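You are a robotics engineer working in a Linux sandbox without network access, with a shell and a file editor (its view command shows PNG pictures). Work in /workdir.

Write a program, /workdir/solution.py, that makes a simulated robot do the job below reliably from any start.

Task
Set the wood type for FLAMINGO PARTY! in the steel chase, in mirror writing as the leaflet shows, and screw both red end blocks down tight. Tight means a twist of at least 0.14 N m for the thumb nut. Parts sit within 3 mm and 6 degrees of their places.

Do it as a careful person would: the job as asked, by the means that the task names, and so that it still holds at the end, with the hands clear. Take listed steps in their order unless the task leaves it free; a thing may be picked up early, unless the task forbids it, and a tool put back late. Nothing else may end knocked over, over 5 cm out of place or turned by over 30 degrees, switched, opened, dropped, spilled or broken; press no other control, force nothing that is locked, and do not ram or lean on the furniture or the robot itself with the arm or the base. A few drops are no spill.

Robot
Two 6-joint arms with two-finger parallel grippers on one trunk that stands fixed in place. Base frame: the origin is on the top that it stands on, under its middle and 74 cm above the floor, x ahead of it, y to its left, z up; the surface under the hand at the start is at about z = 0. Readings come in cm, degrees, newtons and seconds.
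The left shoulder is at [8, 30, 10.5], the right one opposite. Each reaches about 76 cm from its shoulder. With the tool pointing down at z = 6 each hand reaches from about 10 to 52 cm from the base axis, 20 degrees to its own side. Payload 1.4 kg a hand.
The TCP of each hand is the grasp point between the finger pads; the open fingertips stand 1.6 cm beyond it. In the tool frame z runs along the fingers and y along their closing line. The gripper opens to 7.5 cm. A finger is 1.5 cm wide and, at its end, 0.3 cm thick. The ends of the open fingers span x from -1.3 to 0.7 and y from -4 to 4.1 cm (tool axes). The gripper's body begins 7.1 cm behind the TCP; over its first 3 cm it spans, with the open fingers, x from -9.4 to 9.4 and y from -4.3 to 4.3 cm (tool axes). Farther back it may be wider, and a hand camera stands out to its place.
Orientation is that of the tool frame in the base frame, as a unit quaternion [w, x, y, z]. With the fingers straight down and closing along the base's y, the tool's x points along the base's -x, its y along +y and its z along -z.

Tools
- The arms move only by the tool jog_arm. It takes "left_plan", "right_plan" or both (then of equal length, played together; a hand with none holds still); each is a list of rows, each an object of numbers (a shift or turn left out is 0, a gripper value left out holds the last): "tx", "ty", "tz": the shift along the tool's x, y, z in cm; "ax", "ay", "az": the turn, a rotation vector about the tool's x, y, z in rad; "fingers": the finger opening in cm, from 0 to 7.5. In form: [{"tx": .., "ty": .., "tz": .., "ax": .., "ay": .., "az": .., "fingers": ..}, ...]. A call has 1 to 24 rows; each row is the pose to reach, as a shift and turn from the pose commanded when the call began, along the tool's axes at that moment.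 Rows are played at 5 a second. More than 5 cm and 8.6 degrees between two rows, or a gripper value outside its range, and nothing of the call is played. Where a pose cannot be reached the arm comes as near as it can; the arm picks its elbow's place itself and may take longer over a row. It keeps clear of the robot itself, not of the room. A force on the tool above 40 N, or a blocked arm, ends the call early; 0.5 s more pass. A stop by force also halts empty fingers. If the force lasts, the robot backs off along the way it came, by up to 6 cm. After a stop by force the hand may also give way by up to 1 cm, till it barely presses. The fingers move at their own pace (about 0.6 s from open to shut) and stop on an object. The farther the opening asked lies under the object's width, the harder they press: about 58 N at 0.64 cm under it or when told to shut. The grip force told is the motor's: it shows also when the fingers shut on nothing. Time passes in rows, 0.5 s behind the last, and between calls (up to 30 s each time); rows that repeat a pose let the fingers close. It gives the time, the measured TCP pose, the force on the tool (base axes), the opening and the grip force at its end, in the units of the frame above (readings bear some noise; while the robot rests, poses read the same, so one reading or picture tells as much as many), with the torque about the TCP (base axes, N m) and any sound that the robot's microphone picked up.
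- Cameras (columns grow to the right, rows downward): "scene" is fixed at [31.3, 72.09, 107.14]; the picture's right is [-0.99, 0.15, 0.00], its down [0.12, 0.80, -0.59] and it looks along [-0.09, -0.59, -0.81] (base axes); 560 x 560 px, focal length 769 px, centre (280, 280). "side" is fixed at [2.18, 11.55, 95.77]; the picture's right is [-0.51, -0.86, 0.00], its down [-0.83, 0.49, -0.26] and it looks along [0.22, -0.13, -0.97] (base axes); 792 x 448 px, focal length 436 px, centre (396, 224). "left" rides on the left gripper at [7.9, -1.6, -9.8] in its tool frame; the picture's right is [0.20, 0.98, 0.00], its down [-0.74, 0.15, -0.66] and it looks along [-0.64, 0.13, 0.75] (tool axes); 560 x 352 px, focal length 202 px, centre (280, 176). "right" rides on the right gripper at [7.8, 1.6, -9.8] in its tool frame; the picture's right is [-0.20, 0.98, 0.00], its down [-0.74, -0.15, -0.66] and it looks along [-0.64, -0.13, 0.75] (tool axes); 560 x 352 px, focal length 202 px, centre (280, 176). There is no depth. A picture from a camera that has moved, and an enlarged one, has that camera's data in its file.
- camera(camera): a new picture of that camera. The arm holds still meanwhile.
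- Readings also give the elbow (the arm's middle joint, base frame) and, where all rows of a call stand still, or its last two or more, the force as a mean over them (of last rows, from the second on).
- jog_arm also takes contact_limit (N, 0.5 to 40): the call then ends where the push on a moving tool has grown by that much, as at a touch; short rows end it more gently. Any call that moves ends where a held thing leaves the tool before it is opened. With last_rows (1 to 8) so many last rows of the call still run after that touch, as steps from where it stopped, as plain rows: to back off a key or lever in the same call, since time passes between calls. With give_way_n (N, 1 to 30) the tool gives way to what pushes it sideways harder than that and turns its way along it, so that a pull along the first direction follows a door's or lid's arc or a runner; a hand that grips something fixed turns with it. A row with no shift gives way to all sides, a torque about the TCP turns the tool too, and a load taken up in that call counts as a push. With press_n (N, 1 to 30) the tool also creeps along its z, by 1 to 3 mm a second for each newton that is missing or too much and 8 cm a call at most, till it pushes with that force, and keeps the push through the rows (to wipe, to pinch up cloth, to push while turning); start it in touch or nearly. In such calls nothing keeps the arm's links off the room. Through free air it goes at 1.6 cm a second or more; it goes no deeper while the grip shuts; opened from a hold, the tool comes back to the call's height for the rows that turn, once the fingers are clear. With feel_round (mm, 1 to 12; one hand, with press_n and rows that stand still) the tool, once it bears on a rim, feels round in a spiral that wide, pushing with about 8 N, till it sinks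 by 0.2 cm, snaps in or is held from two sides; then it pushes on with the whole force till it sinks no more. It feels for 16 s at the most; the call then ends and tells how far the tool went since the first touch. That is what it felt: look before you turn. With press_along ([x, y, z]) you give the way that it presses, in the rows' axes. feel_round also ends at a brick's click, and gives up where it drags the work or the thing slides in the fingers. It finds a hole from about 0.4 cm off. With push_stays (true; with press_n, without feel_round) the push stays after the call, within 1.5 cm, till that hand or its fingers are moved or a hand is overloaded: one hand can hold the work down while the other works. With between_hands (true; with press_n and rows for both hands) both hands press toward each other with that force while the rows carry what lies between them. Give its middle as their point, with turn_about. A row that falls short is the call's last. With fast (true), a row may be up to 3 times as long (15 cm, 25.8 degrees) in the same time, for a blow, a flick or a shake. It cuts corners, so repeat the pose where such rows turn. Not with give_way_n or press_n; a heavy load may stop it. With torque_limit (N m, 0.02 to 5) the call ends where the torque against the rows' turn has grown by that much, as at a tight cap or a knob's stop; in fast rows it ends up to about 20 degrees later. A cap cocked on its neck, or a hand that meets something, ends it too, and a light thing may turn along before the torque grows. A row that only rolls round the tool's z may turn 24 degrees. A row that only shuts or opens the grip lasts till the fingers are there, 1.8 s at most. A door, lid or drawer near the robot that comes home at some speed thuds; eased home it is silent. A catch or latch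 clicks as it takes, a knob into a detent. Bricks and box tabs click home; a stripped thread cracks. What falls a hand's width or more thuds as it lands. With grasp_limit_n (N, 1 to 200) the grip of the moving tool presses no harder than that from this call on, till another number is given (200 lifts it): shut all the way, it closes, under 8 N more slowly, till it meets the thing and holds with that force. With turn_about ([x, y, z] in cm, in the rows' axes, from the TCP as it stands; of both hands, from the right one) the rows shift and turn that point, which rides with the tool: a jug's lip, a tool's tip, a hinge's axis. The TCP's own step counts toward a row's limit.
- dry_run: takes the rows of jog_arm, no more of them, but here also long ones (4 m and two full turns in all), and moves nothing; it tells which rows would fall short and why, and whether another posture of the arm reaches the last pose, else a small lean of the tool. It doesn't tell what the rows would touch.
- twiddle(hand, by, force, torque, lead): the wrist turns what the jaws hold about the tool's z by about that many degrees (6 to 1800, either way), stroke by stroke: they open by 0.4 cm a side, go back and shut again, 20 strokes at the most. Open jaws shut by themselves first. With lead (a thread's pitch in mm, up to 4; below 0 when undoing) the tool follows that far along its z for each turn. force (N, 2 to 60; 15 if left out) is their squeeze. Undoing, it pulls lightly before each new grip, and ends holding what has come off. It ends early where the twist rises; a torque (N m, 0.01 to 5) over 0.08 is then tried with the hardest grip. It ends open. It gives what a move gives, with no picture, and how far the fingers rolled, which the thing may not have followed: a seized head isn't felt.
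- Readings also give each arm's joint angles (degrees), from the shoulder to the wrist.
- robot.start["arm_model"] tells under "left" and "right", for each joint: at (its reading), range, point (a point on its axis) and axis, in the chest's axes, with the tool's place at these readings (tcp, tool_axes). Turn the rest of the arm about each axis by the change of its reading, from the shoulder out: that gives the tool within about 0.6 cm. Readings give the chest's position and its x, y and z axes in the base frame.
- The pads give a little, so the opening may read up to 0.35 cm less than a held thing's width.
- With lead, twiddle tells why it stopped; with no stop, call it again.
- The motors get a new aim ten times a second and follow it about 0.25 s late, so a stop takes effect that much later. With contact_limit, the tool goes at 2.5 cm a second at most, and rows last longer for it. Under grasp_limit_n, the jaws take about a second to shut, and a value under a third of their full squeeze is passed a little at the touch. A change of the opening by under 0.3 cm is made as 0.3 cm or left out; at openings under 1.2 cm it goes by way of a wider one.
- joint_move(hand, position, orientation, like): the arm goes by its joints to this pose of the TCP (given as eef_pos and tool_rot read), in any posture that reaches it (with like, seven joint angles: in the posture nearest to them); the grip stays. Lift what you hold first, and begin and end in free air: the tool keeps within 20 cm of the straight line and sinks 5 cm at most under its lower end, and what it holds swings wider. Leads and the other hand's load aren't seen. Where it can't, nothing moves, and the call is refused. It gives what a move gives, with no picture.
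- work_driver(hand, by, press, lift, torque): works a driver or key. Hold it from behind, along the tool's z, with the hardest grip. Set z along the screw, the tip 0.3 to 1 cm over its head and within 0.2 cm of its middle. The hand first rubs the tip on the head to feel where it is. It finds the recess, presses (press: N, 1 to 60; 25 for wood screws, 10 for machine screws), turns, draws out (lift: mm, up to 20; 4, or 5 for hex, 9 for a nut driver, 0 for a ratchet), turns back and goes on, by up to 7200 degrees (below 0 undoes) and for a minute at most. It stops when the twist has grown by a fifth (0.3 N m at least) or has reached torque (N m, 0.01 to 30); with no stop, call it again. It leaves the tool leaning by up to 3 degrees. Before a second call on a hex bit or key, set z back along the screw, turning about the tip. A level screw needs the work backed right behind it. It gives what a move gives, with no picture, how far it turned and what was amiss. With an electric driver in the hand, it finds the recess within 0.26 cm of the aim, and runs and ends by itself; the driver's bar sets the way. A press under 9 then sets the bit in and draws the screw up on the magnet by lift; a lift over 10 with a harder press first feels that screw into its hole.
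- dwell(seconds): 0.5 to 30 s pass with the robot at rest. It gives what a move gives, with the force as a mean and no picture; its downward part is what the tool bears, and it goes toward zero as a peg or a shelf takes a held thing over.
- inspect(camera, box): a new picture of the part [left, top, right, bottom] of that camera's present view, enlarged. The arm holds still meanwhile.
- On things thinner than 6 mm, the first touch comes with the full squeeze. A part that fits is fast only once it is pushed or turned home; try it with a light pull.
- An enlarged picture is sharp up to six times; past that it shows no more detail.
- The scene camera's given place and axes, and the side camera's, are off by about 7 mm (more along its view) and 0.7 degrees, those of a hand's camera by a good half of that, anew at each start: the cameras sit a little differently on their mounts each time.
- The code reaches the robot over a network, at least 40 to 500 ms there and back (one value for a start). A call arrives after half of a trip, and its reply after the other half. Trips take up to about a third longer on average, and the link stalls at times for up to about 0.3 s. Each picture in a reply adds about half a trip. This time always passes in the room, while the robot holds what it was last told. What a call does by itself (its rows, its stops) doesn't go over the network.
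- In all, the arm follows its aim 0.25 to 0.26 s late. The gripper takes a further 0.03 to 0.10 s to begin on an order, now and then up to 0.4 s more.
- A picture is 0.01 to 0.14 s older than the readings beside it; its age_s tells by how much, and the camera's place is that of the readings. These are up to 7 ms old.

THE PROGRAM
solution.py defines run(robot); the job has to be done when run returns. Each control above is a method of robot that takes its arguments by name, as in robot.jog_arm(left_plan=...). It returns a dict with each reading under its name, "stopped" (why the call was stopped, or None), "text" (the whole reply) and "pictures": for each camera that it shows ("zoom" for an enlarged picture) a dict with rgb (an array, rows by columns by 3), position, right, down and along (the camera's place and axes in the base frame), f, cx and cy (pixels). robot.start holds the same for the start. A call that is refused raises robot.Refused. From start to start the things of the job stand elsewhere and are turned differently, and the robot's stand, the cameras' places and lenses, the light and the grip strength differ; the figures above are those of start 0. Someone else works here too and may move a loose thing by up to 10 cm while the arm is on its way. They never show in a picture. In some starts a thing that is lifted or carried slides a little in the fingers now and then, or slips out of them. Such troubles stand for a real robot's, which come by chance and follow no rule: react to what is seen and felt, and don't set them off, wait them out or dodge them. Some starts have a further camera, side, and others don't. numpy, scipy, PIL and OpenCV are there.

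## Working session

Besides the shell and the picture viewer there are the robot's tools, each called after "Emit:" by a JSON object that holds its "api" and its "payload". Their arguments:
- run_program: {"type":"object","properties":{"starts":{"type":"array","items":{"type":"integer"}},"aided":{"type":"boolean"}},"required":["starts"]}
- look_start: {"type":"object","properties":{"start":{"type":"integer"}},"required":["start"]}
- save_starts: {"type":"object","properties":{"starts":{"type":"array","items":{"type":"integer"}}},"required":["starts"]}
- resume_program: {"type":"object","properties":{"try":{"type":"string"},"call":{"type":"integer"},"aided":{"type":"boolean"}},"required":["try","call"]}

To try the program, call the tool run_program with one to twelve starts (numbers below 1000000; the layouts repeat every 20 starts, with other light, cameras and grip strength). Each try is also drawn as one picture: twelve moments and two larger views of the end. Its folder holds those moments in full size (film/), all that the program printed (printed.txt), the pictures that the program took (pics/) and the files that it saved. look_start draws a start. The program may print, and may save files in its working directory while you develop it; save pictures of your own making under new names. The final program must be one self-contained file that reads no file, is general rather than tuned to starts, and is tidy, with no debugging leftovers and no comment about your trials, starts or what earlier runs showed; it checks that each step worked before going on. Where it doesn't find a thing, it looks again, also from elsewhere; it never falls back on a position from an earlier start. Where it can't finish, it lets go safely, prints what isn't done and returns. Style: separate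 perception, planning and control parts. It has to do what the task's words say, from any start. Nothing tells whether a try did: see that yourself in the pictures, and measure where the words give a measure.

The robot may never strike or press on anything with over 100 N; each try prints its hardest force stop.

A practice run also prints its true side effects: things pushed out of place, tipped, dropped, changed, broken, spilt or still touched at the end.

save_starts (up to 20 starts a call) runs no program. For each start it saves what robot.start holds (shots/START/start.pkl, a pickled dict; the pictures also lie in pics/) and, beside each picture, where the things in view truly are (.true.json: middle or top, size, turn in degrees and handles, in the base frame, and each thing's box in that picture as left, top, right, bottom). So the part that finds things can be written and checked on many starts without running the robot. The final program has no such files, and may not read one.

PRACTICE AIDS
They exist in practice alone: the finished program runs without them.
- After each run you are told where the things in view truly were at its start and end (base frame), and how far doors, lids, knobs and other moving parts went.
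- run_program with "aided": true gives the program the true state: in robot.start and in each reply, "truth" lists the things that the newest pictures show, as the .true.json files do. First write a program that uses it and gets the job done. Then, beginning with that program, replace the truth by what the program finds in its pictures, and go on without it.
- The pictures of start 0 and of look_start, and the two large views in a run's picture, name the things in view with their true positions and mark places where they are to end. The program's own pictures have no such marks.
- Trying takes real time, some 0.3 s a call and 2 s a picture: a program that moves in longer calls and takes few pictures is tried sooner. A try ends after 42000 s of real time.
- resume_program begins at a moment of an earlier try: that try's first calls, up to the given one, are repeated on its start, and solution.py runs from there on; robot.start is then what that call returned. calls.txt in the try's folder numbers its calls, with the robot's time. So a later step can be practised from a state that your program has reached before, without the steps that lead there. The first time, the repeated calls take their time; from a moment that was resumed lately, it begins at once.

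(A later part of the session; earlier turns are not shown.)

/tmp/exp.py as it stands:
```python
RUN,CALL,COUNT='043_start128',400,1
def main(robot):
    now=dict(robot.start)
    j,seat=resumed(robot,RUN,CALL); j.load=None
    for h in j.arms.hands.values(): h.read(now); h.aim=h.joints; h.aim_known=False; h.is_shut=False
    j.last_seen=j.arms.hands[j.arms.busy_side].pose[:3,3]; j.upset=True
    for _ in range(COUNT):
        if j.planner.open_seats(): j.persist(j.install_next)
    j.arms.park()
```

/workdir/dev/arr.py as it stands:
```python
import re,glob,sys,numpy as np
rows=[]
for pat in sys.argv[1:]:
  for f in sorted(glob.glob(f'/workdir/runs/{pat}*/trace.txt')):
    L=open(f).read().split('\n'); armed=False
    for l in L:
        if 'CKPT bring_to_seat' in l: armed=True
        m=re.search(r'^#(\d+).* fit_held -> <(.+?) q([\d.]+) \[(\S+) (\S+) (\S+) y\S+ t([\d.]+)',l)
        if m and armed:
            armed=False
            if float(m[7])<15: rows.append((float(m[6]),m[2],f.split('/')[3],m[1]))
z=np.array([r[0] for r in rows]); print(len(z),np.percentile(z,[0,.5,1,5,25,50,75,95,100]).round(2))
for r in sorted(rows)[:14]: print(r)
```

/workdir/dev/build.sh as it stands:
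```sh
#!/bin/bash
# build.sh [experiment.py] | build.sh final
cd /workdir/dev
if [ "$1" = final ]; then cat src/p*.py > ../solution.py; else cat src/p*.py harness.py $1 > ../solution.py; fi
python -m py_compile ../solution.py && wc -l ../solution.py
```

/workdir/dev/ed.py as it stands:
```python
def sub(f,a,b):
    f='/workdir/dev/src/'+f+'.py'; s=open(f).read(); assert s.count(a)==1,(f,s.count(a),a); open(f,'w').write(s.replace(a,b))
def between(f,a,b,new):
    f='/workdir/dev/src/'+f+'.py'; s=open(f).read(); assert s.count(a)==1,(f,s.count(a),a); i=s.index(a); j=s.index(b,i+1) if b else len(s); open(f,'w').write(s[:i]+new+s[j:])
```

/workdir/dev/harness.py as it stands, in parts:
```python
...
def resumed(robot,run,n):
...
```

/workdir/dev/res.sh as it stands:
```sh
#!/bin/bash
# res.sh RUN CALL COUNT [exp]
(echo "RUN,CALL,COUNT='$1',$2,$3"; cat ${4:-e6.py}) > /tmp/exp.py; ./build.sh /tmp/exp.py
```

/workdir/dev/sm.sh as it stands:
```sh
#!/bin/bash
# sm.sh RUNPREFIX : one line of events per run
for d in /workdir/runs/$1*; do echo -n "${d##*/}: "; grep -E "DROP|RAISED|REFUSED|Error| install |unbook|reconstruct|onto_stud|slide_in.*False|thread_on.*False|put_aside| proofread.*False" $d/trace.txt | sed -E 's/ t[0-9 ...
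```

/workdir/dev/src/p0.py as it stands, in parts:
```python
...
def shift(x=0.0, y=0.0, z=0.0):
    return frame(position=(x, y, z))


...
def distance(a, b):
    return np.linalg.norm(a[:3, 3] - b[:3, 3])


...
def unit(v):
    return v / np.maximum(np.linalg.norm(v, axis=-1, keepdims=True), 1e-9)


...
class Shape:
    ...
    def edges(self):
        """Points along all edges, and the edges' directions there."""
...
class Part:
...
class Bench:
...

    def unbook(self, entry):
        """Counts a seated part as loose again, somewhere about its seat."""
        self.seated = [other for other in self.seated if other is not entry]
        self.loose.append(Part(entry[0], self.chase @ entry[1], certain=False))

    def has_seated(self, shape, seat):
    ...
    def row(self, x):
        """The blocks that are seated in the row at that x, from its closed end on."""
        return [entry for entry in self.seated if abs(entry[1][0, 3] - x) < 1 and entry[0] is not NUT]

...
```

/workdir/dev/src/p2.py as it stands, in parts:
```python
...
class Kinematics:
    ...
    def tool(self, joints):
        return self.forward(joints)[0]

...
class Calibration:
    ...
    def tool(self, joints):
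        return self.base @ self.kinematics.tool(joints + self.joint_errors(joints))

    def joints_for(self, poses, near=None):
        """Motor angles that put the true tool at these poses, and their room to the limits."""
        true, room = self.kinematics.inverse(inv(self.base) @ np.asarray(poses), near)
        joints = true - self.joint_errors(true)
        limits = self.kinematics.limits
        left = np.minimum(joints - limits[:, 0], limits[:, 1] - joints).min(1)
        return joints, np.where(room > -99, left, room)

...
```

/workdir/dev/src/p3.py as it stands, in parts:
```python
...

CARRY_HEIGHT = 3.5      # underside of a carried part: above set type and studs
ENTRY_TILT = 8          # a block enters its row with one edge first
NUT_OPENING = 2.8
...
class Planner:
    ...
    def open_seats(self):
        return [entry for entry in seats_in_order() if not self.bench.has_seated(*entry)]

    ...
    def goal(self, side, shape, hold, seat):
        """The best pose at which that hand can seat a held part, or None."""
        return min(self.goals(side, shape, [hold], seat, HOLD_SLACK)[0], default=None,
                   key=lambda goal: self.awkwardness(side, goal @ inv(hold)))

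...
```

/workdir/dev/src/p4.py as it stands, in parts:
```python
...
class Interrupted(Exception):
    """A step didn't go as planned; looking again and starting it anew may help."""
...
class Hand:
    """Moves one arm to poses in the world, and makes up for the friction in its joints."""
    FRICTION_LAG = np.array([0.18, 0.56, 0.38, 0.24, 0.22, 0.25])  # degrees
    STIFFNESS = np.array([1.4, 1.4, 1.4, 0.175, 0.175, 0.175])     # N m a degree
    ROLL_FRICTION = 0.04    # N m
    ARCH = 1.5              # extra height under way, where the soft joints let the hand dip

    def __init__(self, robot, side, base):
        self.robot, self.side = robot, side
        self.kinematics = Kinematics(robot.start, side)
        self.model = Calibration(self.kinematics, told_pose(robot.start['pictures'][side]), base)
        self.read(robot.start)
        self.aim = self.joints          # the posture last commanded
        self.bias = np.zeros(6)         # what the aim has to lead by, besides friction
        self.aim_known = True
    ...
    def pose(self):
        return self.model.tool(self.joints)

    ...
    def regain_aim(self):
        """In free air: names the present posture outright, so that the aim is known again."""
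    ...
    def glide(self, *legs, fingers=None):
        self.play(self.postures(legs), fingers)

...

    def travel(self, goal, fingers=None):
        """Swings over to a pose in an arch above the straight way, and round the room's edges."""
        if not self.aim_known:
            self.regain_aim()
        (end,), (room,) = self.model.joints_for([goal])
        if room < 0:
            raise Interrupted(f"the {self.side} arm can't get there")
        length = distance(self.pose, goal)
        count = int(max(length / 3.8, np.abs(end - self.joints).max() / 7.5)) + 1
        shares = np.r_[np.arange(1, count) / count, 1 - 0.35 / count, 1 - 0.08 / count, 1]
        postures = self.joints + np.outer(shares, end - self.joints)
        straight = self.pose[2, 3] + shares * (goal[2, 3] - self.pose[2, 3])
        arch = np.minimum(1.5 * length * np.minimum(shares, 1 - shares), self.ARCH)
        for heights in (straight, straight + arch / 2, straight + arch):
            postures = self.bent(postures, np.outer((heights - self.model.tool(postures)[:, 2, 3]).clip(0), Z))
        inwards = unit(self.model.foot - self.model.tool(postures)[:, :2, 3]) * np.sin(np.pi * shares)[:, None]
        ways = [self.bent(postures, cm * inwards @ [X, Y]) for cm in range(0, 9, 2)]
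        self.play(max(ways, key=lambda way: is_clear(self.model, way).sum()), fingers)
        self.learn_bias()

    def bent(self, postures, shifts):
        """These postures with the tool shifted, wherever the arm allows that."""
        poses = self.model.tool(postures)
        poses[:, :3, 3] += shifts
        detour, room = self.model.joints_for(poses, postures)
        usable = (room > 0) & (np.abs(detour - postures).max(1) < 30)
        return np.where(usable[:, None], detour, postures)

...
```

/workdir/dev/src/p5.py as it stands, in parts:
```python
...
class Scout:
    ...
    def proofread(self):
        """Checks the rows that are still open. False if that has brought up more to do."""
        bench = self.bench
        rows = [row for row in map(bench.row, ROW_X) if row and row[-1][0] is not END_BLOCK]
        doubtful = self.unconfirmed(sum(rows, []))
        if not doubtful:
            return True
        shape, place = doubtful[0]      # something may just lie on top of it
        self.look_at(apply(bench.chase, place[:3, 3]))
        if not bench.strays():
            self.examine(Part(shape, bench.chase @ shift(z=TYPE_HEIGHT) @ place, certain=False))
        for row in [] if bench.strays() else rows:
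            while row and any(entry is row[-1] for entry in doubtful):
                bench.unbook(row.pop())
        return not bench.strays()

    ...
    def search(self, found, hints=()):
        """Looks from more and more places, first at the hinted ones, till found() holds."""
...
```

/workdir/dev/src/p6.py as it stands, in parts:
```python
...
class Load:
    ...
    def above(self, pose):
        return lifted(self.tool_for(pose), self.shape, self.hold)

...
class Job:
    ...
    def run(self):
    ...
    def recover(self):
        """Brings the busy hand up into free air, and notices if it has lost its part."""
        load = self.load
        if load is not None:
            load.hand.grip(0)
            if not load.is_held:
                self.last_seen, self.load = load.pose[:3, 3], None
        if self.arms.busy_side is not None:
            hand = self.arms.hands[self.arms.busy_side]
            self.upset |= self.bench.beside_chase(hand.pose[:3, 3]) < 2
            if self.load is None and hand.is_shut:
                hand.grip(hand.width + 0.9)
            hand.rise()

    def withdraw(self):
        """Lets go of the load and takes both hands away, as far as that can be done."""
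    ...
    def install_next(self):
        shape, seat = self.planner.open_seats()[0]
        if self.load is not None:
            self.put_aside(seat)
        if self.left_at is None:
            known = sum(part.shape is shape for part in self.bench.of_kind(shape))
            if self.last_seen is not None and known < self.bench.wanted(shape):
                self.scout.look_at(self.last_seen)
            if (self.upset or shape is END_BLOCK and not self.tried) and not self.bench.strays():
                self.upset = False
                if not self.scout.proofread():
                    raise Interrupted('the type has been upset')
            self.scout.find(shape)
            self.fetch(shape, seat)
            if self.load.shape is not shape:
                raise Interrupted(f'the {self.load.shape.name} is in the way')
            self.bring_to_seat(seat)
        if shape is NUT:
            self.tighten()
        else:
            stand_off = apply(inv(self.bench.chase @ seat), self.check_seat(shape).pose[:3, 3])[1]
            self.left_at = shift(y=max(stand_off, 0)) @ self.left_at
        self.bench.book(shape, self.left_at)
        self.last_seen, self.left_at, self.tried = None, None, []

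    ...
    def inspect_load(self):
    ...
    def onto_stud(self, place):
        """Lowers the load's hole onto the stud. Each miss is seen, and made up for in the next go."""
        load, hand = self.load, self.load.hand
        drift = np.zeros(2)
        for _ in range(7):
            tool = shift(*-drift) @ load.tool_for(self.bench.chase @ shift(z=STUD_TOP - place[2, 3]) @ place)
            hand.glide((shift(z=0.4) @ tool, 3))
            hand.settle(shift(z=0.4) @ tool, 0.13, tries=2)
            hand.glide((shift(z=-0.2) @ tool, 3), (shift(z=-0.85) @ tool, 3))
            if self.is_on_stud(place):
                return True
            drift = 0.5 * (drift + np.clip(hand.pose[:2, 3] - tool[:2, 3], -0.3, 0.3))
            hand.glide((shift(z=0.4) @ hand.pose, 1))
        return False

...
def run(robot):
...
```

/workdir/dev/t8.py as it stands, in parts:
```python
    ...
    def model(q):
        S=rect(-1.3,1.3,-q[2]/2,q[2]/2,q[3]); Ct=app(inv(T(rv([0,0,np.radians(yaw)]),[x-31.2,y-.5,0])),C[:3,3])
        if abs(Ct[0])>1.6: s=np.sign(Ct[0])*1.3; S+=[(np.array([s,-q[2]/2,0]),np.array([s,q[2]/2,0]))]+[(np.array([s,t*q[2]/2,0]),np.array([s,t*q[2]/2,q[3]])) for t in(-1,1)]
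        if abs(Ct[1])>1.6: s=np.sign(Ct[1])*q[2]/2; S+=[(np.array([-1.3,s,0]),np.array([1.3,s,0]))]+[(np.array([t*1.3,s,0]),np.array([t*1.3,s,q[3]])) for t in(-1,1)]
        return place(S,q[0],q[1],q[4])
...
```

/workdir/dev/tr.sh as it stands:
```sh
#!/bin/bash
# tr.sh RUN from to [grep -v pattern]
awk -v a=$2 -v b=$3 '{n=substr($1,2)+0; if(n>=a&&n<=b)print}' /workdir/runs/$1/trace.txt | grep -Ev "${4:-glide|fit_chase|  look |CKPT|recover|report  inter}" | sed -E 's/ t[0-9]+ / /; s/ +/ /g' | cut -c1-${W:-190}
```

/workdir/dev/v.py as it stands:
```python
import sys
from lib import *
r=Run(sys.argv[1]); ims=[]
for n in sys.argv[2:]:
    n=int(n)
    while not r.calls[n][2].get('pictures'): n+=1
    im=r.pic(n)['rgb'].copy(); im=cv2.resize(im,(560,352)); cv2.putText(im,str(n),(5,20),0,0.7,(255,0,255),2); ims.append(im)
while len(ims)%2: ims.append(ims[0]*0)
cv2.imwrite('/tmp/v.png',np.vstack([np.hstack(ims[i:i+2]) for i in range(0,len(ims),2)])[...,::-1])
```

```bash
cd /workdir/dev && W=170 ./tr.sh 050_start314 80 200 | head -90
```

```text
#83 recognise -> <!? q0.94 [4.52 -16.48 -0.00 y0.2 t0.2]>
#83 look_at [ -2.47 -16.45 1.14] -> True
#89 recognise -> <I? q0.95 [11.53 11.96 -0.00 y6.3 t0.1]>
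#89 look_at [11.53 11.97 1.14] -> True
#95 recognise -> <! q0.94 [4.51 -16.47 -0.00 y0.1 t0.2]>
#95 look_at [ 4.52 -16.49 1.14] -> True
#98 recognise -> <L q0.95 [-9.19 -23.54 -0.00 y18.5 t0.0]>
#99 recognise -> <A q0.89 [-20.03 -30.67 -0.60 y16.5 t0.1]>
#99 find L -> None
#100 choose_grasp L [2.70 -7.03 0.42 y0.0 t0.0] -> (G(right c1.9 d1 o4.0 [-9.19 -23.54 2.80 y108.5 t0.0]) <L q0.95 [-9.19 -23.54 -0.00 y18.5 t0.0]>)
#105 identify -> <L q0.95 [-9.23 -23.51 0.00 y17.8 t0.0]>
#109 grip right 0 w 2.49 [-9.29 -23.52 2.80 y107.9 t0.1]
#110 fetch L [2.70 -7.03 0.42 y0.0 t0.0] -> None
#114 fit_held -> <L q0.83 [-2.66 -7.33 3.00 y0.6 t2.4]>
#119 slide_in [2.70 -7.03 0.42 y0.0 t0.0] -> True
#121 grip right 3.50 w 3.50 [-2.39 -6.94 3.23 y90.0 t1.0]
#122 bring_to_seat [2.70 -7.03 0.42 y0.0 t0.0] -> None
#124 fit_seated -> <L q0.95 [-2.36 -6.91 0.42 y0.1 t1.6]>
#124 look_at_seat L 0.00 -> <L q0.95 [-2.36 -6.91 0.42 y0.1 t1.6]>
#124 install L [2.70 -7.03 0.42 y0.0 t0.0]
#124 find A -> None
#127 choose_grasp A [2.70 -5.23 0.42 y0.0 t0.0] -> (G(left c1.7 d1 o4.0 [4.54 22.64 2.80 y-90.6 t20.2]) <A q0.91 [4.53 22.08 -0.00 y-0.6 t0.2]>)
#131 identify -> <A q0.95 [4.48 22.05 0.01 y-0.1 t0.3]>
#134 grip left 0 w 2.49 [4.46 22.51 2.74 y-89.8 t20.4]
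#135 fetch A [2.70 -5.23 0.42 y0.0 t0.0] -> None
#139 fit_held -> <A q0.86 [-2.47 -4.83 3.20 y-0.3 t0.1]>
#145 slide_in [2.70 -5.23 0.42 y0.0 t0.0] -> True
#147 grip left 3.50 w 3.50 [-2.49 -4.78 3.23 y-89.9 t19.0]
#148 bring_to_seat [2.70 -5.23 0.42 y0.0 t0.0] -> None
#150 fit_seated -> <A q0.94 [-2.41 -5.04 0.48 y-0.1 t2.5]>
#150 look_at_seat A 0.00 -> <A q0.94 [-2.41 -5.04 0.48 y-0.1 t2.5]>
#150 install A [2.70 -5.21 0.42 y0.0 t0.0]
#150 find M -> None
#153 choose_grasp M [2.70 -3.20 0.42 y0.0 t0.0] -> (G(right c1.8 d1 o4.0 [-2.49 -22.08 2.80 y90.4 t0.1]) <M q0.86 [-2.49 -22.08 0.00 y0.4 t0.1]>)
#157 identify -> <M q0.95 [-2.51 -22.08 0.02 y-0.0 t0.1]>
#160 grip right 0 w 2.49 [-2.46 -22.07 2.65 y90.0 t0.1]
#161 fetch M [2.70 -3.20 0.42 y0.0 t0.0] -> None
#165 fit_held -> <M q0.84 [-2.61 -3.30 3.02 y0.3 t0.8]>
#171 slide_in [2.70 -3.19 0.42 y0.0 t0.0] -> True
#173 grip right 3.50 w 3.50 [-2.47 -3.02 3.15 y90.3 t0.6]
#174 bring_to_seat [2.70 -3.20 0.42 y0.0 t0.0] -> None
#176 fit_seated -> <M q0.91 [-2.38 -2.74 0.50 y-0.1 t1.4]>
#176 look_at_seat M 0.00 -> <M q0.91 [-2.38 -2.74 0.50 y-0.1 t1.4]>
#176 install M [2.70 -2.89 0.42 y0.0 t0.0]
#176 find I -> None
#178 choose_grasp I [2.70 -1.56 0.42 y0.0 t0.0] -> (G(left c3.2 d1 o4.0 [11.44 12.85 2.80 y-83.6 t20.0]) <I? q0.95 [11.53 11.96 -0.00 y6.3 t0.1]>)
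#182 identify -> <I q0.96 [11.50 11.95 0.01 y7.0 t0.1]>
#189 grip left 0 w 2.49 [11.33 12.76 2.78 y-83.2 t19.7]
#190 fetch I [2.70 -1.56 0.42 y0.0 t0.0] -> None
#194 fit_held -> <I q0.87 [-2.58 -1.25 3.03 y0.2 t1.7]>
#198 slide_in [2.70 -1.55 0.42 y0.0 t0.0] -> True
#200 grip left 3.50 w 3.50 [-2.46 -0.34 3.13 y-89.6 t17.2]
```

```bash
cd /workdir/dev && python v.py 050_start314 149 150 164 165 175 176; grep -E "^#(16[0-9]|17[0-6]) " ../runs/050_start314/trace.txt | cut -c1-180; grep -E "^#(14[4-9]|15[0-9]) " ../runs/050_start318/trace.txt | cut -c1-180
```

```text
#160 t220    grip right 0 w 2.49 [-2.46 -22.07 2.65 y90.0 t0.1]
#161 t222    glide right [-2.51 -22.08 6.30 y90.0 t0.1] err [-0.03  0.05 -0.21] [0.1 0.2 0.1] F [-0.1  0.5 -0.3] w 2.49
#161 t222 fetch  M [2.70 -3.20 0.42 y0.0 t0.0] -> None
#161 t222 CKPT bring_to_seat [2.70 -3.20 0.42 y0.0 t0.0]
#163 t225    glide right [-2.33 -3.11 6.17 y89.9 t0.1] err [-0.18 -0.   -0.4 ] [0.  0.4 0.3] F [0.3 1.  0.8] w 2.49
#164 t225   look right V1 [-2.60 -3.25 5.59 y90.3 t0.8]
#164 t225 fit_chase -> [-5.02 0.16 -0.00 y-0.1 t0.0]
#165 t225 fit_held -> <M q0.84 [-2.61 -3.30 3.02 y0.3 t0.8]>
#166 t227    glide right [-2.34 -2.42 4.48 y89.8 t8.1] err [-0.2   0.25 -0.23] [0.1 0.1 0. ] F [-0.1 -0.2  1.4] w 2.49
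#167 t228    glide right [-2.34 -2.42 4.48 y89.8 t8.1] err [-0.18  0.03 -0.12] [-0.2  0.4 -0.1] F [ 0.  -0.2 -1.6] w 2.49
#168 t230    glide right [-2.34 -2.42 4.48 y89.8 t8.1] err [ 0.04  0.15 -0.04] [ 0.1 -0.3  0. ] F [0.  0.6 0.1] w 2.49
#169 t231    glide right [-2.34 -2.42 4.48 y89.8 t8.1] err [-0.02  0.01  0.02] [-0.1 -0.   0.2] F [-0.9 -0.6 -0.5] w 2.49
#170 t235    glide right [-2.35 -2.42 2.98 y89.9 t0.3] err [-0.01 -0.11  0.05] [-0.2 -0.2  0.3] F [ 0.  -0.3  1.8] w 2.49
#171 t237    glide right [-2.35 -2.99 2.98 y89.9 t0.3] err [-0.09 -0.13  0.11] [-0.1 -0.2  0.3] F [0.  3.4 1.8] w 2.49
#171 t237 slide_in  [2.70 -3.19 0.42 y0.0 t0.0] -> True
#173 t240    grip right 3.50 w 3.50 [-2.47 -3.02 3.15 y90.3 t0.6]
#174 t241    glide right [-2.47 -3.02 6.65 y90.3 t0.6] err [-0.05 -0.21 -0.05] [-0.2  0.4 -0.1] F [-0.4 -0.4  0.2] w 3.50
#174 t241 bring_to_seat  [2.70 -3.20 0.42 y0.0 t0.0] -> None
#175 t241   look right V1 [-2.58 -3.04 6.59 y90.5 t0.4]
#175 t241 fit_chase -> [-5.01 0.14 -0.00 y-0.1 t0.0]
#176 t241 fit_seated -> <M q0.91 [-2.38 -2.74 0.50 y-0.1 t1.4]>
#176 t241 look_at_seat  M 0.00 -> <M q0.91 [-2.38 -2.74 0.50 y-0.1 t1.4]>
#176 t241 install M [2.70 -2.89 0.42 y0.0 t0.0]
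#176 t241 find  I -> None
#176 t241 CKPT fetch I
#144 t206    glide left [6.73 16.61 4.40 y-57.9 t19.9] err [-0.02 -0.05 -0.12] [ 0.  -0.1 -0. ] F [ 0.7 -0.3  1.1] w 4.00
#145 t208    glide left [6.73 16.61 2.82 y-57.9 t19.9] err [-0.01  0.02 -0.13] [ 0.1  0.3 -0.1] F [ 0.6 -0.5  0.4] w 4.00
#146 t209    grip left 0 w 2.50 [6.73 16.65 2.68 y-57.9 t19.7]
#147 t211    glide left [6.73 16.61 6.31 y-57.9 t19.9] err [-0.06 -0.02 -0.37] [ 0.3  0.4 -0.2] F [ 0.2  1.2 -0.7] w 2.50
#147 t211 fetch  I [2.70 -1.56 0.42 y0.0 t0.0] -> None
#147 t211 CKPT bring_to_seat [2.70 -1.56 0.42 y0.0 t0.0]
#149 t214    glide left [-2.33 -0.41 6.18 y-90.0 t19.8] err [-0.05  0.13 -0.88] [1.1 0.6 0.1] F [ 0.6 -1.4  0. ] w 2.50
#150 t214   look left V1 [-2.59 -0.10 4.71 y-89.8 t18.0]
#150 t214 fit_chase -> [-5.03 0.11 -0.00 y-0.0 t0.0]
#151 t214 fit_held -> <I q0.77 [-2.59 -0.91 2.01 y-0.0 t5.9]>
#152 t217    glide left [-2.34 0.19 4.53 y-91.6 t25.0] err [-0.13  0.06 -0.08] [ 0.1  0.5 -0.2] F [ 1.3 -0.9  0.4] w 2.50
#153 t218    glide left [-2.34 0.19 4.53 y-91.6 t25.0] err [-0.08  0.09 -0.06] [-0. -0. -0.] F [-0.1  0.5  0.5] w 2.50
#154 t223    glide left [-2.35 0.19 3.02 y-89.9 t23.9] err [ 0.12  0.22 -0.01] [ 0.6 -0.4  0.4] F [ 0.3 -1.4  0.1] w 2.50
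#155 t225    glide left [-2.35 -0.36 3.02 y-89.9 t23.9] err [-0.12 -0.27  0.08] [-0.3 -0.3 -0.1] F [0.2 2.5 0.1] w 2.50
#155 t225 slide_in  [2.70 -1.55 0.42 y0.0 t0.0] -> True
#157 t227    grip left 3.50 w 3.50 [-2.36 -0.48 3.07 y-90.1 t24.0]
#158 t229    glide left [-2.36 -0.48 6.57 y-90.1 t24.0] err [ 0.17 -0.13  0.92] [-1.2 -0.8  0.1] F [-2.2  1.9 -1.2] w 3.50
#158 t229 bring_to_seat  [2.70 -1.56 0.42 y0.0 t0.0] -> None
#159 t229   look left V1 [-2.24 -0.63 7.65 y-90.3 t25.3]
#159 t229 fit_chase -> [-5.04 0.13 -0.00 y0.0 t0.0]
```

View /tmp/v.png

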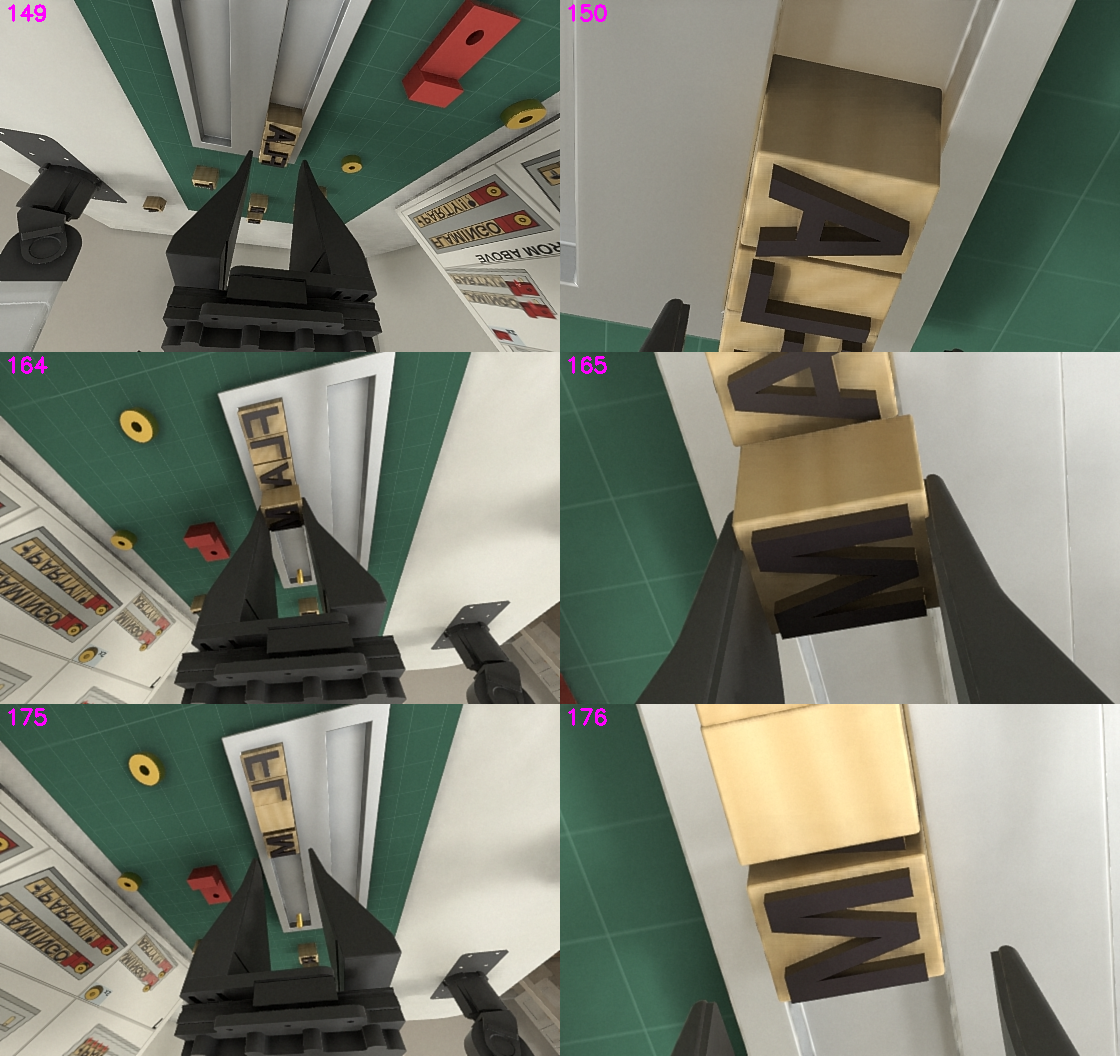

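```bash
cd /workdir/dev && cp -r src src_bak14 && python - <<'E'
from ed import *
sub('p4','''    ARCH = 1.5              # extra height under way, where the soft joints let the hand dip
''','')
between('p4','    def travel(self, goal, fingers=None):','        inwards = unit(self.model.foot - self.model.tool(postures)','''    def travel(self, goal, fingers=None):
        """Swings over to a pose round the room's edges. It climbs early, and never dips below the straight way."""
        if not self.aim_known:
            self.regain_aim()
        (end,), (room,) = self.model.joints_for([goal])
        if room < 0:
            raise Interrupted(f"the {self.side} arm can't get there")
        count = int(max(distance(self.pose, goal) / 3.8, np.abs(end - self.joints).max() / 7.5)) + 1
        shares = np.r_[np.arange(1, count) / count, 1 - 0.35 / count, 1 - 0.08 / count, 1]
        postures = self.joints + np.outer(shares, end - self.joints)
        straight = self.pose[2, 3] + shares * (goal[2, 3] - self.pose[2, 3])
        for early in (0, HEADROOM / 2, HEADROOM):
            lifts = np.clip(goal[2, 3], straight, straight + early) - self.model.tool(postures)[:, 2, 3]
            postures = self.bent(postures, np.outer(lifts.clip(0), Z))
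''')
sub('p3','''CARRY_HEIGHT = 3.5      # underside of a carried part: above set type and studs
''','''CARRY_HEIGHT = 3.5      # least height of a carried part's underside: above set type and studs
HEADROOM = 1.5          # added to that where the arm allows it, since the soft joints let the hand dip
''')
sub('p6','''        load = self.load
        load.hand.travel(load.above(pose))
        self.inspect_load()
''','''        hand, lowest = self.load.hand, self.load.above(pose)
        higher = (shift(z=extra) @ lowest for extra in (HEADROOM, HEADROOM / 2))
        hand.travel(next(filter(hand.can_reach, higher), lowest))
        self.inspect_load()
''')
sub('p6','''            self.left_at = shift(y=max(stand_off, 0)) @ self.left_at
''','''            self.left_at = shift(y=max(stand_off, 0)) @ self.left_at
            self.upset |= stand_off > 0.2
''')
sub('p5','''            while row and any(entry is row[-1] for entry in doubtful):
''','''            while any(entry is other for entry, other in product(row, doubtful)):
''')
sub('p5','''        """Checks the rows that are still open. False if that has brought up more to do."""
''','''        """Checks the rows that are still open. False if that has brought up more to do.

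        A row with a block out of place has to be set anew from that block on.
        """
''')
E
python - <<'E'
import re,glob,numpy as np
d=[]
for f in sorted(glob.glob('/workdir/runs/04[6-9]*/trace.txt')+glob.glob('/workdir/runs/05*/trace.txt')):
    y=None
    for l in open(f):
        m=re.search(r' bring_to_seat +\[\S+ (\S+)',l)
        if m: y=float(m[1])
        m=re.search(r'install (.+?) \[\S+ (\S+)',l)
        if m: d.append((round(float(m[2])-y,2),m[1],f.split('/')[3]))
print(len(d),sorted(d)[-25:])
E
grep "CKPT fetch" ../runs/050_start314/trace.txt | sed -n '5,7p;17,22p'; cat e6.py
```

```text
520 [(0.17, 'end block', '047_start210'), (0.17, 'end block', '047_start239'), (0.17, 'flamingo', '046_start214'), (0.18, 'P', '046_start213'), (0.18, 'P', '050_start317'), (0.18, 'end block', '046_start219'), (0.2, 'I', '049_start301'), (0.2, 'I', '050_start318'), (0.2, 'Y', '046_start216'), (0.2, 'end block', '049_start301'), (0.21, 'P', '046_start212'), (0.22, 'L', '047_start238'), (0.22, 'P', '050_start310'), (0.22, 'end block', '046_start214'), (0.22, 'flamingo', '050_start317'), (0.23, 'O', '050_start314'), (0.23, 'flamingo', '046_start215'), (0.24, 'A', '046_start217'), (0.24, 'N', '050_start314'), (0.25, 'I', '050_start316'), (0.27, 'I', '050_start311'), (0.31, 'M', '050_start314'), (0.33, 'I', '046_start212'), (0.38, 'I', '050_start314'), (0.39, 'I', '050_start319')]
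#150 t200 CKPT fetch M
#176 t241 CKPT fetch I
#203 t283 CKPT fetch N
#457 t660 CKPT fetch !
#482 t700 CKPT fetch balloon
#553 t790 CKPT fetch end block
#853 t1145 CKPT fetch end block
#900 t1208 CKPT fetch end block
#935 t1249 CKPT fetch end block
def main(robot):
    j,seat=resumed(robot,RUN,CALL)
    for _ in range(COUNT):
        if j.planner.open_seats(): j.persist(j.install_next)
    j.arms.park()
```

```bash
cd /workdir/dev && python - <<'E'
from ed import *
sub('p6','''            hand.glide((shift(z=0.4) @ tool, 3))
''','''            hand.glide((shift(z=0.8) @ tool, 3), (shift(z=0.4) @ tool, 2))
''')
E
cat > e12.py <<'E'
def main(robot):
    j,seat=resumed(robot,RUN,CALL); j.upset=True
    j.scout.get_bearings=lambda:None
    try: j.run()
    except GiveUp as e: print('GiveUp',e,[s.name for s,_ in j.planner.open_seats()]); j.withdraw()
E
./res.sh 050_start314 553 30 e12.py
```

```text
2729 ../solution.py
```

Emit:
{"api": "resume_program", "payload": {"try": "050_start314", "call": 553}}

```text
start 314: the program ran to its end; ended at 3094 s after 1366 calls; force stops 0; side effects: none; picture: runs/051_start314/film.png
truly, at the start (base frame, cm): type chase middle [31.2, -4.3, 1.7], turned -90.0 degrees; letter block middle [26.7, -26.6, 1.8], turned -90.0 degrees; letter block middle [33.7, -21.0, 1.8], turned -90.0 degrees; letter block middle [40.7, 17.6, 1.8], turned -90.0 degrees; letter block middle [33.7, -26.6, 1.8], turned -90.0 degrees; letter block middle [47.7, 7.5, 1.8], turned 97.0 degrees; letter block middle [33.7, -32.2, 1.8], turned -90.0 degrees; letter block middle [40.7, -26.6, 1.8], turned -90.0 degrees; letter block middle [33.7, 17.6, 1.8], turned -90.0 degrees; flamingo block middle [33.7, 23.2, 1.8], turned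 -90.0 degrees; letter block middle [26.7, 12.0, 1.8], turned -90.0 degrees; letter block middle [16.1, -35.2, 1.2], turned -74.0 degrees; letter block middle [33.7, 12.0, 1.8], turned -90.0 degrees; letter block middle [26.7, -21.0, 1.8], turned -90.0 degrees; letter block middle [26.7, 23.2, 1.8], turned -90.0 degrees; exclamation block middle [40.7, -21.0, 1.8], turned -90.0 degrees
truly, at the end (base frame, cm): type chase middle [31.1, -4.4, 1.7], turned -90.0 degrees; letter block middle [33.7, -13.0, 2.2], turned -90.0 degrees; letter block middle [33.7, -11.4, 2.2], turned -90.0 degrees; letter block middle [33.7, -9.6, 2.2], turned -90.0 degrees; letter block middle [33.7, -7.6, 2.2], turned -90.0 degrees; letter block middle [33.8, -6.0, 2.2], turned 90.0 degrees; letter block middle [33.8, -4.5, 2.2], turned -90.0 degrees; letter block middle [33.8, -2.6, 2.2], turned -90.0 degrees; letter block middle [33.8, -0.6, 2.2], turned -90.0 degrees; flamingo block middle [28.4, -12.7, 2.2], turned -90.0 degrees; letter block middle [28.4, -10.8, 2.2], turned -90.0 degrees; letter block middle [28.4, -9.0, 2.2], turned -90.0 degrees; letter block middle [28.4, -7.1, 2.2], turned -90.0 degrees; letter block middle [28.4, -5.2, 2.2], turned -90.0 degrees; letter block middle [28.4, -3.4, 2.2], turned -90.0 degrees; exclamation block middle [28.4, -1.9, 2.2], turned -90.0 degrees
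calls 1366 t 3093.5 cpu 302
```

```bash
cd /workdir/dev && W=130 ./sm.sh 051; grep -c "recover " ../runs/051_start314/trace.txt; grep -E "recover |install" ../runs/051_start314/trace.txt | awk '{print $1,$3,($3=="install"?$4:"")}' | tr '\n' ' '; python arr.py 051
```

```text
051_start314: #46 R:A? q0.00 t59 #46 unbook O [2.70 4.09 0.42 y0.0 t0.0] -> None #46 unbook G [2.70 1.95 0.42 y0.0 t0.0] -> None #46 unbook N [2.70 0.19 0.42 y0.0 t0.0] -> None #46 unbook I [2.70 -1.18 0.42 y0.0 t0.0] -> None #46 unbook M [2.70 -2.89 0.42 y0.0 t0.0] -> None #46 unbook A [2.70 -5.21 0.42 y0.0 t0.0] -> None #46 proofread -> False #59 R:A? q0.93 t87 #76 R:O? q0.76 t0 aside #108 R:A? q0.94 t86 #125 R:G? q0.72 t1 aside #160 R:G? q0.93 t85 #177 R:I? q0.48 t5 aside #211 R:A? q0.93 t89 #223 A regrasp #231 left arm was stopped: out of reach aside [A,M] #336 R:I? q0.58 t5 #336 no hand can take I #357 R:I? q0.53 t8 #374 R:G? q0.77 t1 aside #431 R:I? q0.67 t2 #431 no hand can take I #452 R:I? q0.66 t11 #452 no hand can take I #473 R:I? q0.73 t8 #477 I isnt where it was #524 R:I? q0.75 t8 #528 I isnt where it was #549 R:I? q0.64 t11 #549 no hand can take I #570 R:I? q0.64 t7 #570 no hand can take I #609 R:I? q0.61 t3 #609 no hand can take I #648 R:I? q0.68 t3 #648 no hand can take I #669 R:I? q0.70 t11 #669 no hand can take I #690 R:I? q0.66 t7 #690 no hand can take I #711 R:I? q0.66 t7 #711 no hand can take I #758 R:I? q0.70 t10 #758 no hand can take I #779 R:I? q0.68 t11 #779 no hand can take I #800 R:I? q0.69 t3 #800 no hand can take I #821 R:I? q0.72 t4 [I,N,G,O,en] #1005 end block regrasp aside [en,th,th] 
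23
#46 recover  #86 recover  #138 recover  #186 recover  #225 recover  #233 recover  #282 install A #311 install M #336 recover  #384 recover  #431 recover  #452 recover  #477 recover  #528 recover  #549 recover  #570 recover  #609 recover  #648 recover  #669 recover  #690 recover  #711 recover  #758 recover  #779 recover  #800 recover  #850 install I #893 install N #917 install G #941 install O #984 install end #1007 recover  #1042 install end #1195 install thumb #1348 install thumb 12 [4.39 4.39 4.39 4.39 4.62 4.73 4.88 5.03 5.16]
(4.39, 'I', '051_start314', '841')
(4.39, 'end block', '051_start314', '1012')
(4.59, 'N', '051_start314', '885')
(4.63, 'A', '051_start314', '230')
(4.71, 'thumb nut', '051_start314', '1215')
(4.72, 'G', '051_start314', '908')
(4.74, 'end block', '051_start314', '972')
(4.77, 'M', '051_start314', '301')
(4.88, 'end block', '051_start314', '1029')
(4.88, 'thumb nut', '051_start314', '1059')
(4.93, 'A', '051_start314', '271')
(5.16, 'O', '051_start314', '930')
```

```bash
cd /workdir/dev && python - <<'E'
from ed import *
sub('p0','''    def unbook(self, entry):
        """Counts a seated part as loose again, somewhere about its seat."""
        self.seated = [other for other in self.seated if other is not entry]
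        self.loose.append(Part(entry[0], self.chase @ entry[1], certain=False))
''','''    def unbook(self, entry, certain=False):
        """Counts a seated part as loose again, in or about its seat."""
        self.seated = [other for other in self.seated if other is not entry]
        self.loose.append(Part(entry[0], self.chase @ entry[1], certain=certain))
''')
sub('p5','''                bench.unbook(row.pop())
''','''                last = row.pop()
                bench.unbook(last, certain=all(entry is not last for entry in doubtful))
''')
E
./res.sh 050_start314 553 30 e12.py
```

```text
2730 ../solution.py
```

Emit:
{"api": "resume_program", "payload": {"try": "050_start314", "call": 553}}

```text
start 314: the program ran to its end; ended at 2362 s after 947 calls; force stops 0; side effects: none; picture: runs/052_start314/film.png
truly, at the start (base frame, cm): type chase middle [31.2, -4.3, 1.7], turned -90.0 degrees; letter block middle [26.7, -26.6, 1.8], turned -90.0 degrees; letter block middle [33.7, -21.0, 1.8], turned -90.0 degrees; letter block middle [40.7, 17.6, 1.8], turned -90.0 degrees; letter block middle [33.7, -26.6, 1.8], turned -90.0 degrees; letter block middle [47.7, 7.5, 1.8], turned 97.0 degrees; letter block middle [33.7, -32.2, 1.8], turned -90.0 degrees; letter block middle [40.7, -26.6, 1.8], turned -90.0 degrees; letter block middle [33.7, 17.6, 1.8], turned -90.0 degrees; flamingo block middle [33.7, 23.2, 1.8], turned -90.0 degrees; letter block middle [26.7, 12.0, 1.8], turned -90.0 degrees; letter block middle [16.1, -35.2, 1.2], turned -74.0 degrees; letter block middle [33.7, 12.0, 1.8], turned -90.0 degrees; letter block middle [26.7, -21.0, 1.8], turned -90.0 degrees; letter block middle [26.7, 23.2, 1.8], turned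 -90.0 degrees; exclamation block middle [40.7, -21.0, 1.8], turned -90.0 degrees
truly, at the end (base frame, cm): type chase middle [31.0, -4.4, 1.7], turned -90.0 degrees; letter block middle [33.7, -13.0, 2.2], turned -90.0 degrees; letter block middle [33.7, -11.4, 2.2], turned -90.0 degrees; letter block middle [33.8, -9.6, 2.2], turned -90.0 degrees; letter block middle [33.7, -7.6, 2.2], turned -90.0 degrees; letter block middle [33.7, -6.0, 2.2], turned 90.0 degrees; letter block middle [33.7, -4.5, 2.2], turned -90.0 degrees; letter block middle [33.7, -2.6, 2.2], turned -90.0 degrees; letter block middle [33.7, -0.6, 2.2], turned -90.0 degrees; flamingo block middle [28.3, -12.7, 2.2], turned -90.0 degrees; letter block middle [28.4, -10.9, 2.2], turned -90.0 degrees; letter block middle [28.4, -9.0, 2.2], turned -90.0 degrees; letter block middle [28.3, -7.1, 2.2], turned -90.0 degrees; letter block middle [28.3, -5.2, 2.2], turned -90.0 degrees; letter block middle [28.3, -3.4, 2.2], turned -90.0 degrees; exclamation block middle [28.3, -1.9, 2.2], turned -90.0 degrees
calls 947 t 2362.0 cpu 139
```

```bash
cd /workdir/dev && W=130 ./sm.sh 052; grep -E "recover |install" ../runs/052_start314/trace.txt | awk '{print $1,$3,($3=="install"?$4:"")}' | tr '\n' ' '
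```

```text
052_start314: #46 R:A? q0.01 t54 #46 unbook O [2.70 4.09 0.42 y0.0 t0.0] -> None #46 unbook G [2.70 1.95 0.42 y0.0 t0.0] -> None #46 unbook N [2.70 0.19 0.42 y0.0 t0.0] -> None #46 unbook I [2.70 -1.18 0.42 y0.0 t0.0] -> None #46 unbook M [2.70 -2.89 0.42 y0.0 t0.0] -> None #46 unbook A [2.70 -5.21 0.42 y0.0 t0.0] -> None #46 proofread -> False #59 R:A? q0.94 t87 #76 R:O? q0.85 t0 aside #107 R:A? q0.94 t89 #124 R:G? q0.83 t1 aside #157 R:A? q0.94 t89 #174 R:N? q0.86 t1 aside #208 R:A? q0.94 t86 #225 R:I? q0.77 t3 aside #257 R:A? q0.94 t86 #274 R:M? q0.80 t1 aside #306 R:A? q0.94 t89 #311 A needs another grasp #324 R:A? q0.93 t89 #329 A needs another grasp #342 R:A? q0.93 t89 #353 A regrasp aside [A,M,I,N,G,O,en] #589 end block regrasp aside [en,th] #783 thumb nut needs another grasp [th] 
#46 recover  #85 recover  #135 recover  #186 recover  #235 recover  #284 recover  #311 recover  #329 recover  #355 recover  #402 install A #426 install M #449 install I #470 install N #491 install G #514 install O #563 install end #590 recover  #633 install end #776 install thumb #784 recover  #929 install thumb 
```

```bash
cd /workdir/dev && cp -r src src_bak15 && ./build.sh e0.py; df -h /workdir | tail -1
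```

```text
2725 ../solution.py
/dev/vda        252G   16G   67G  19% /
```

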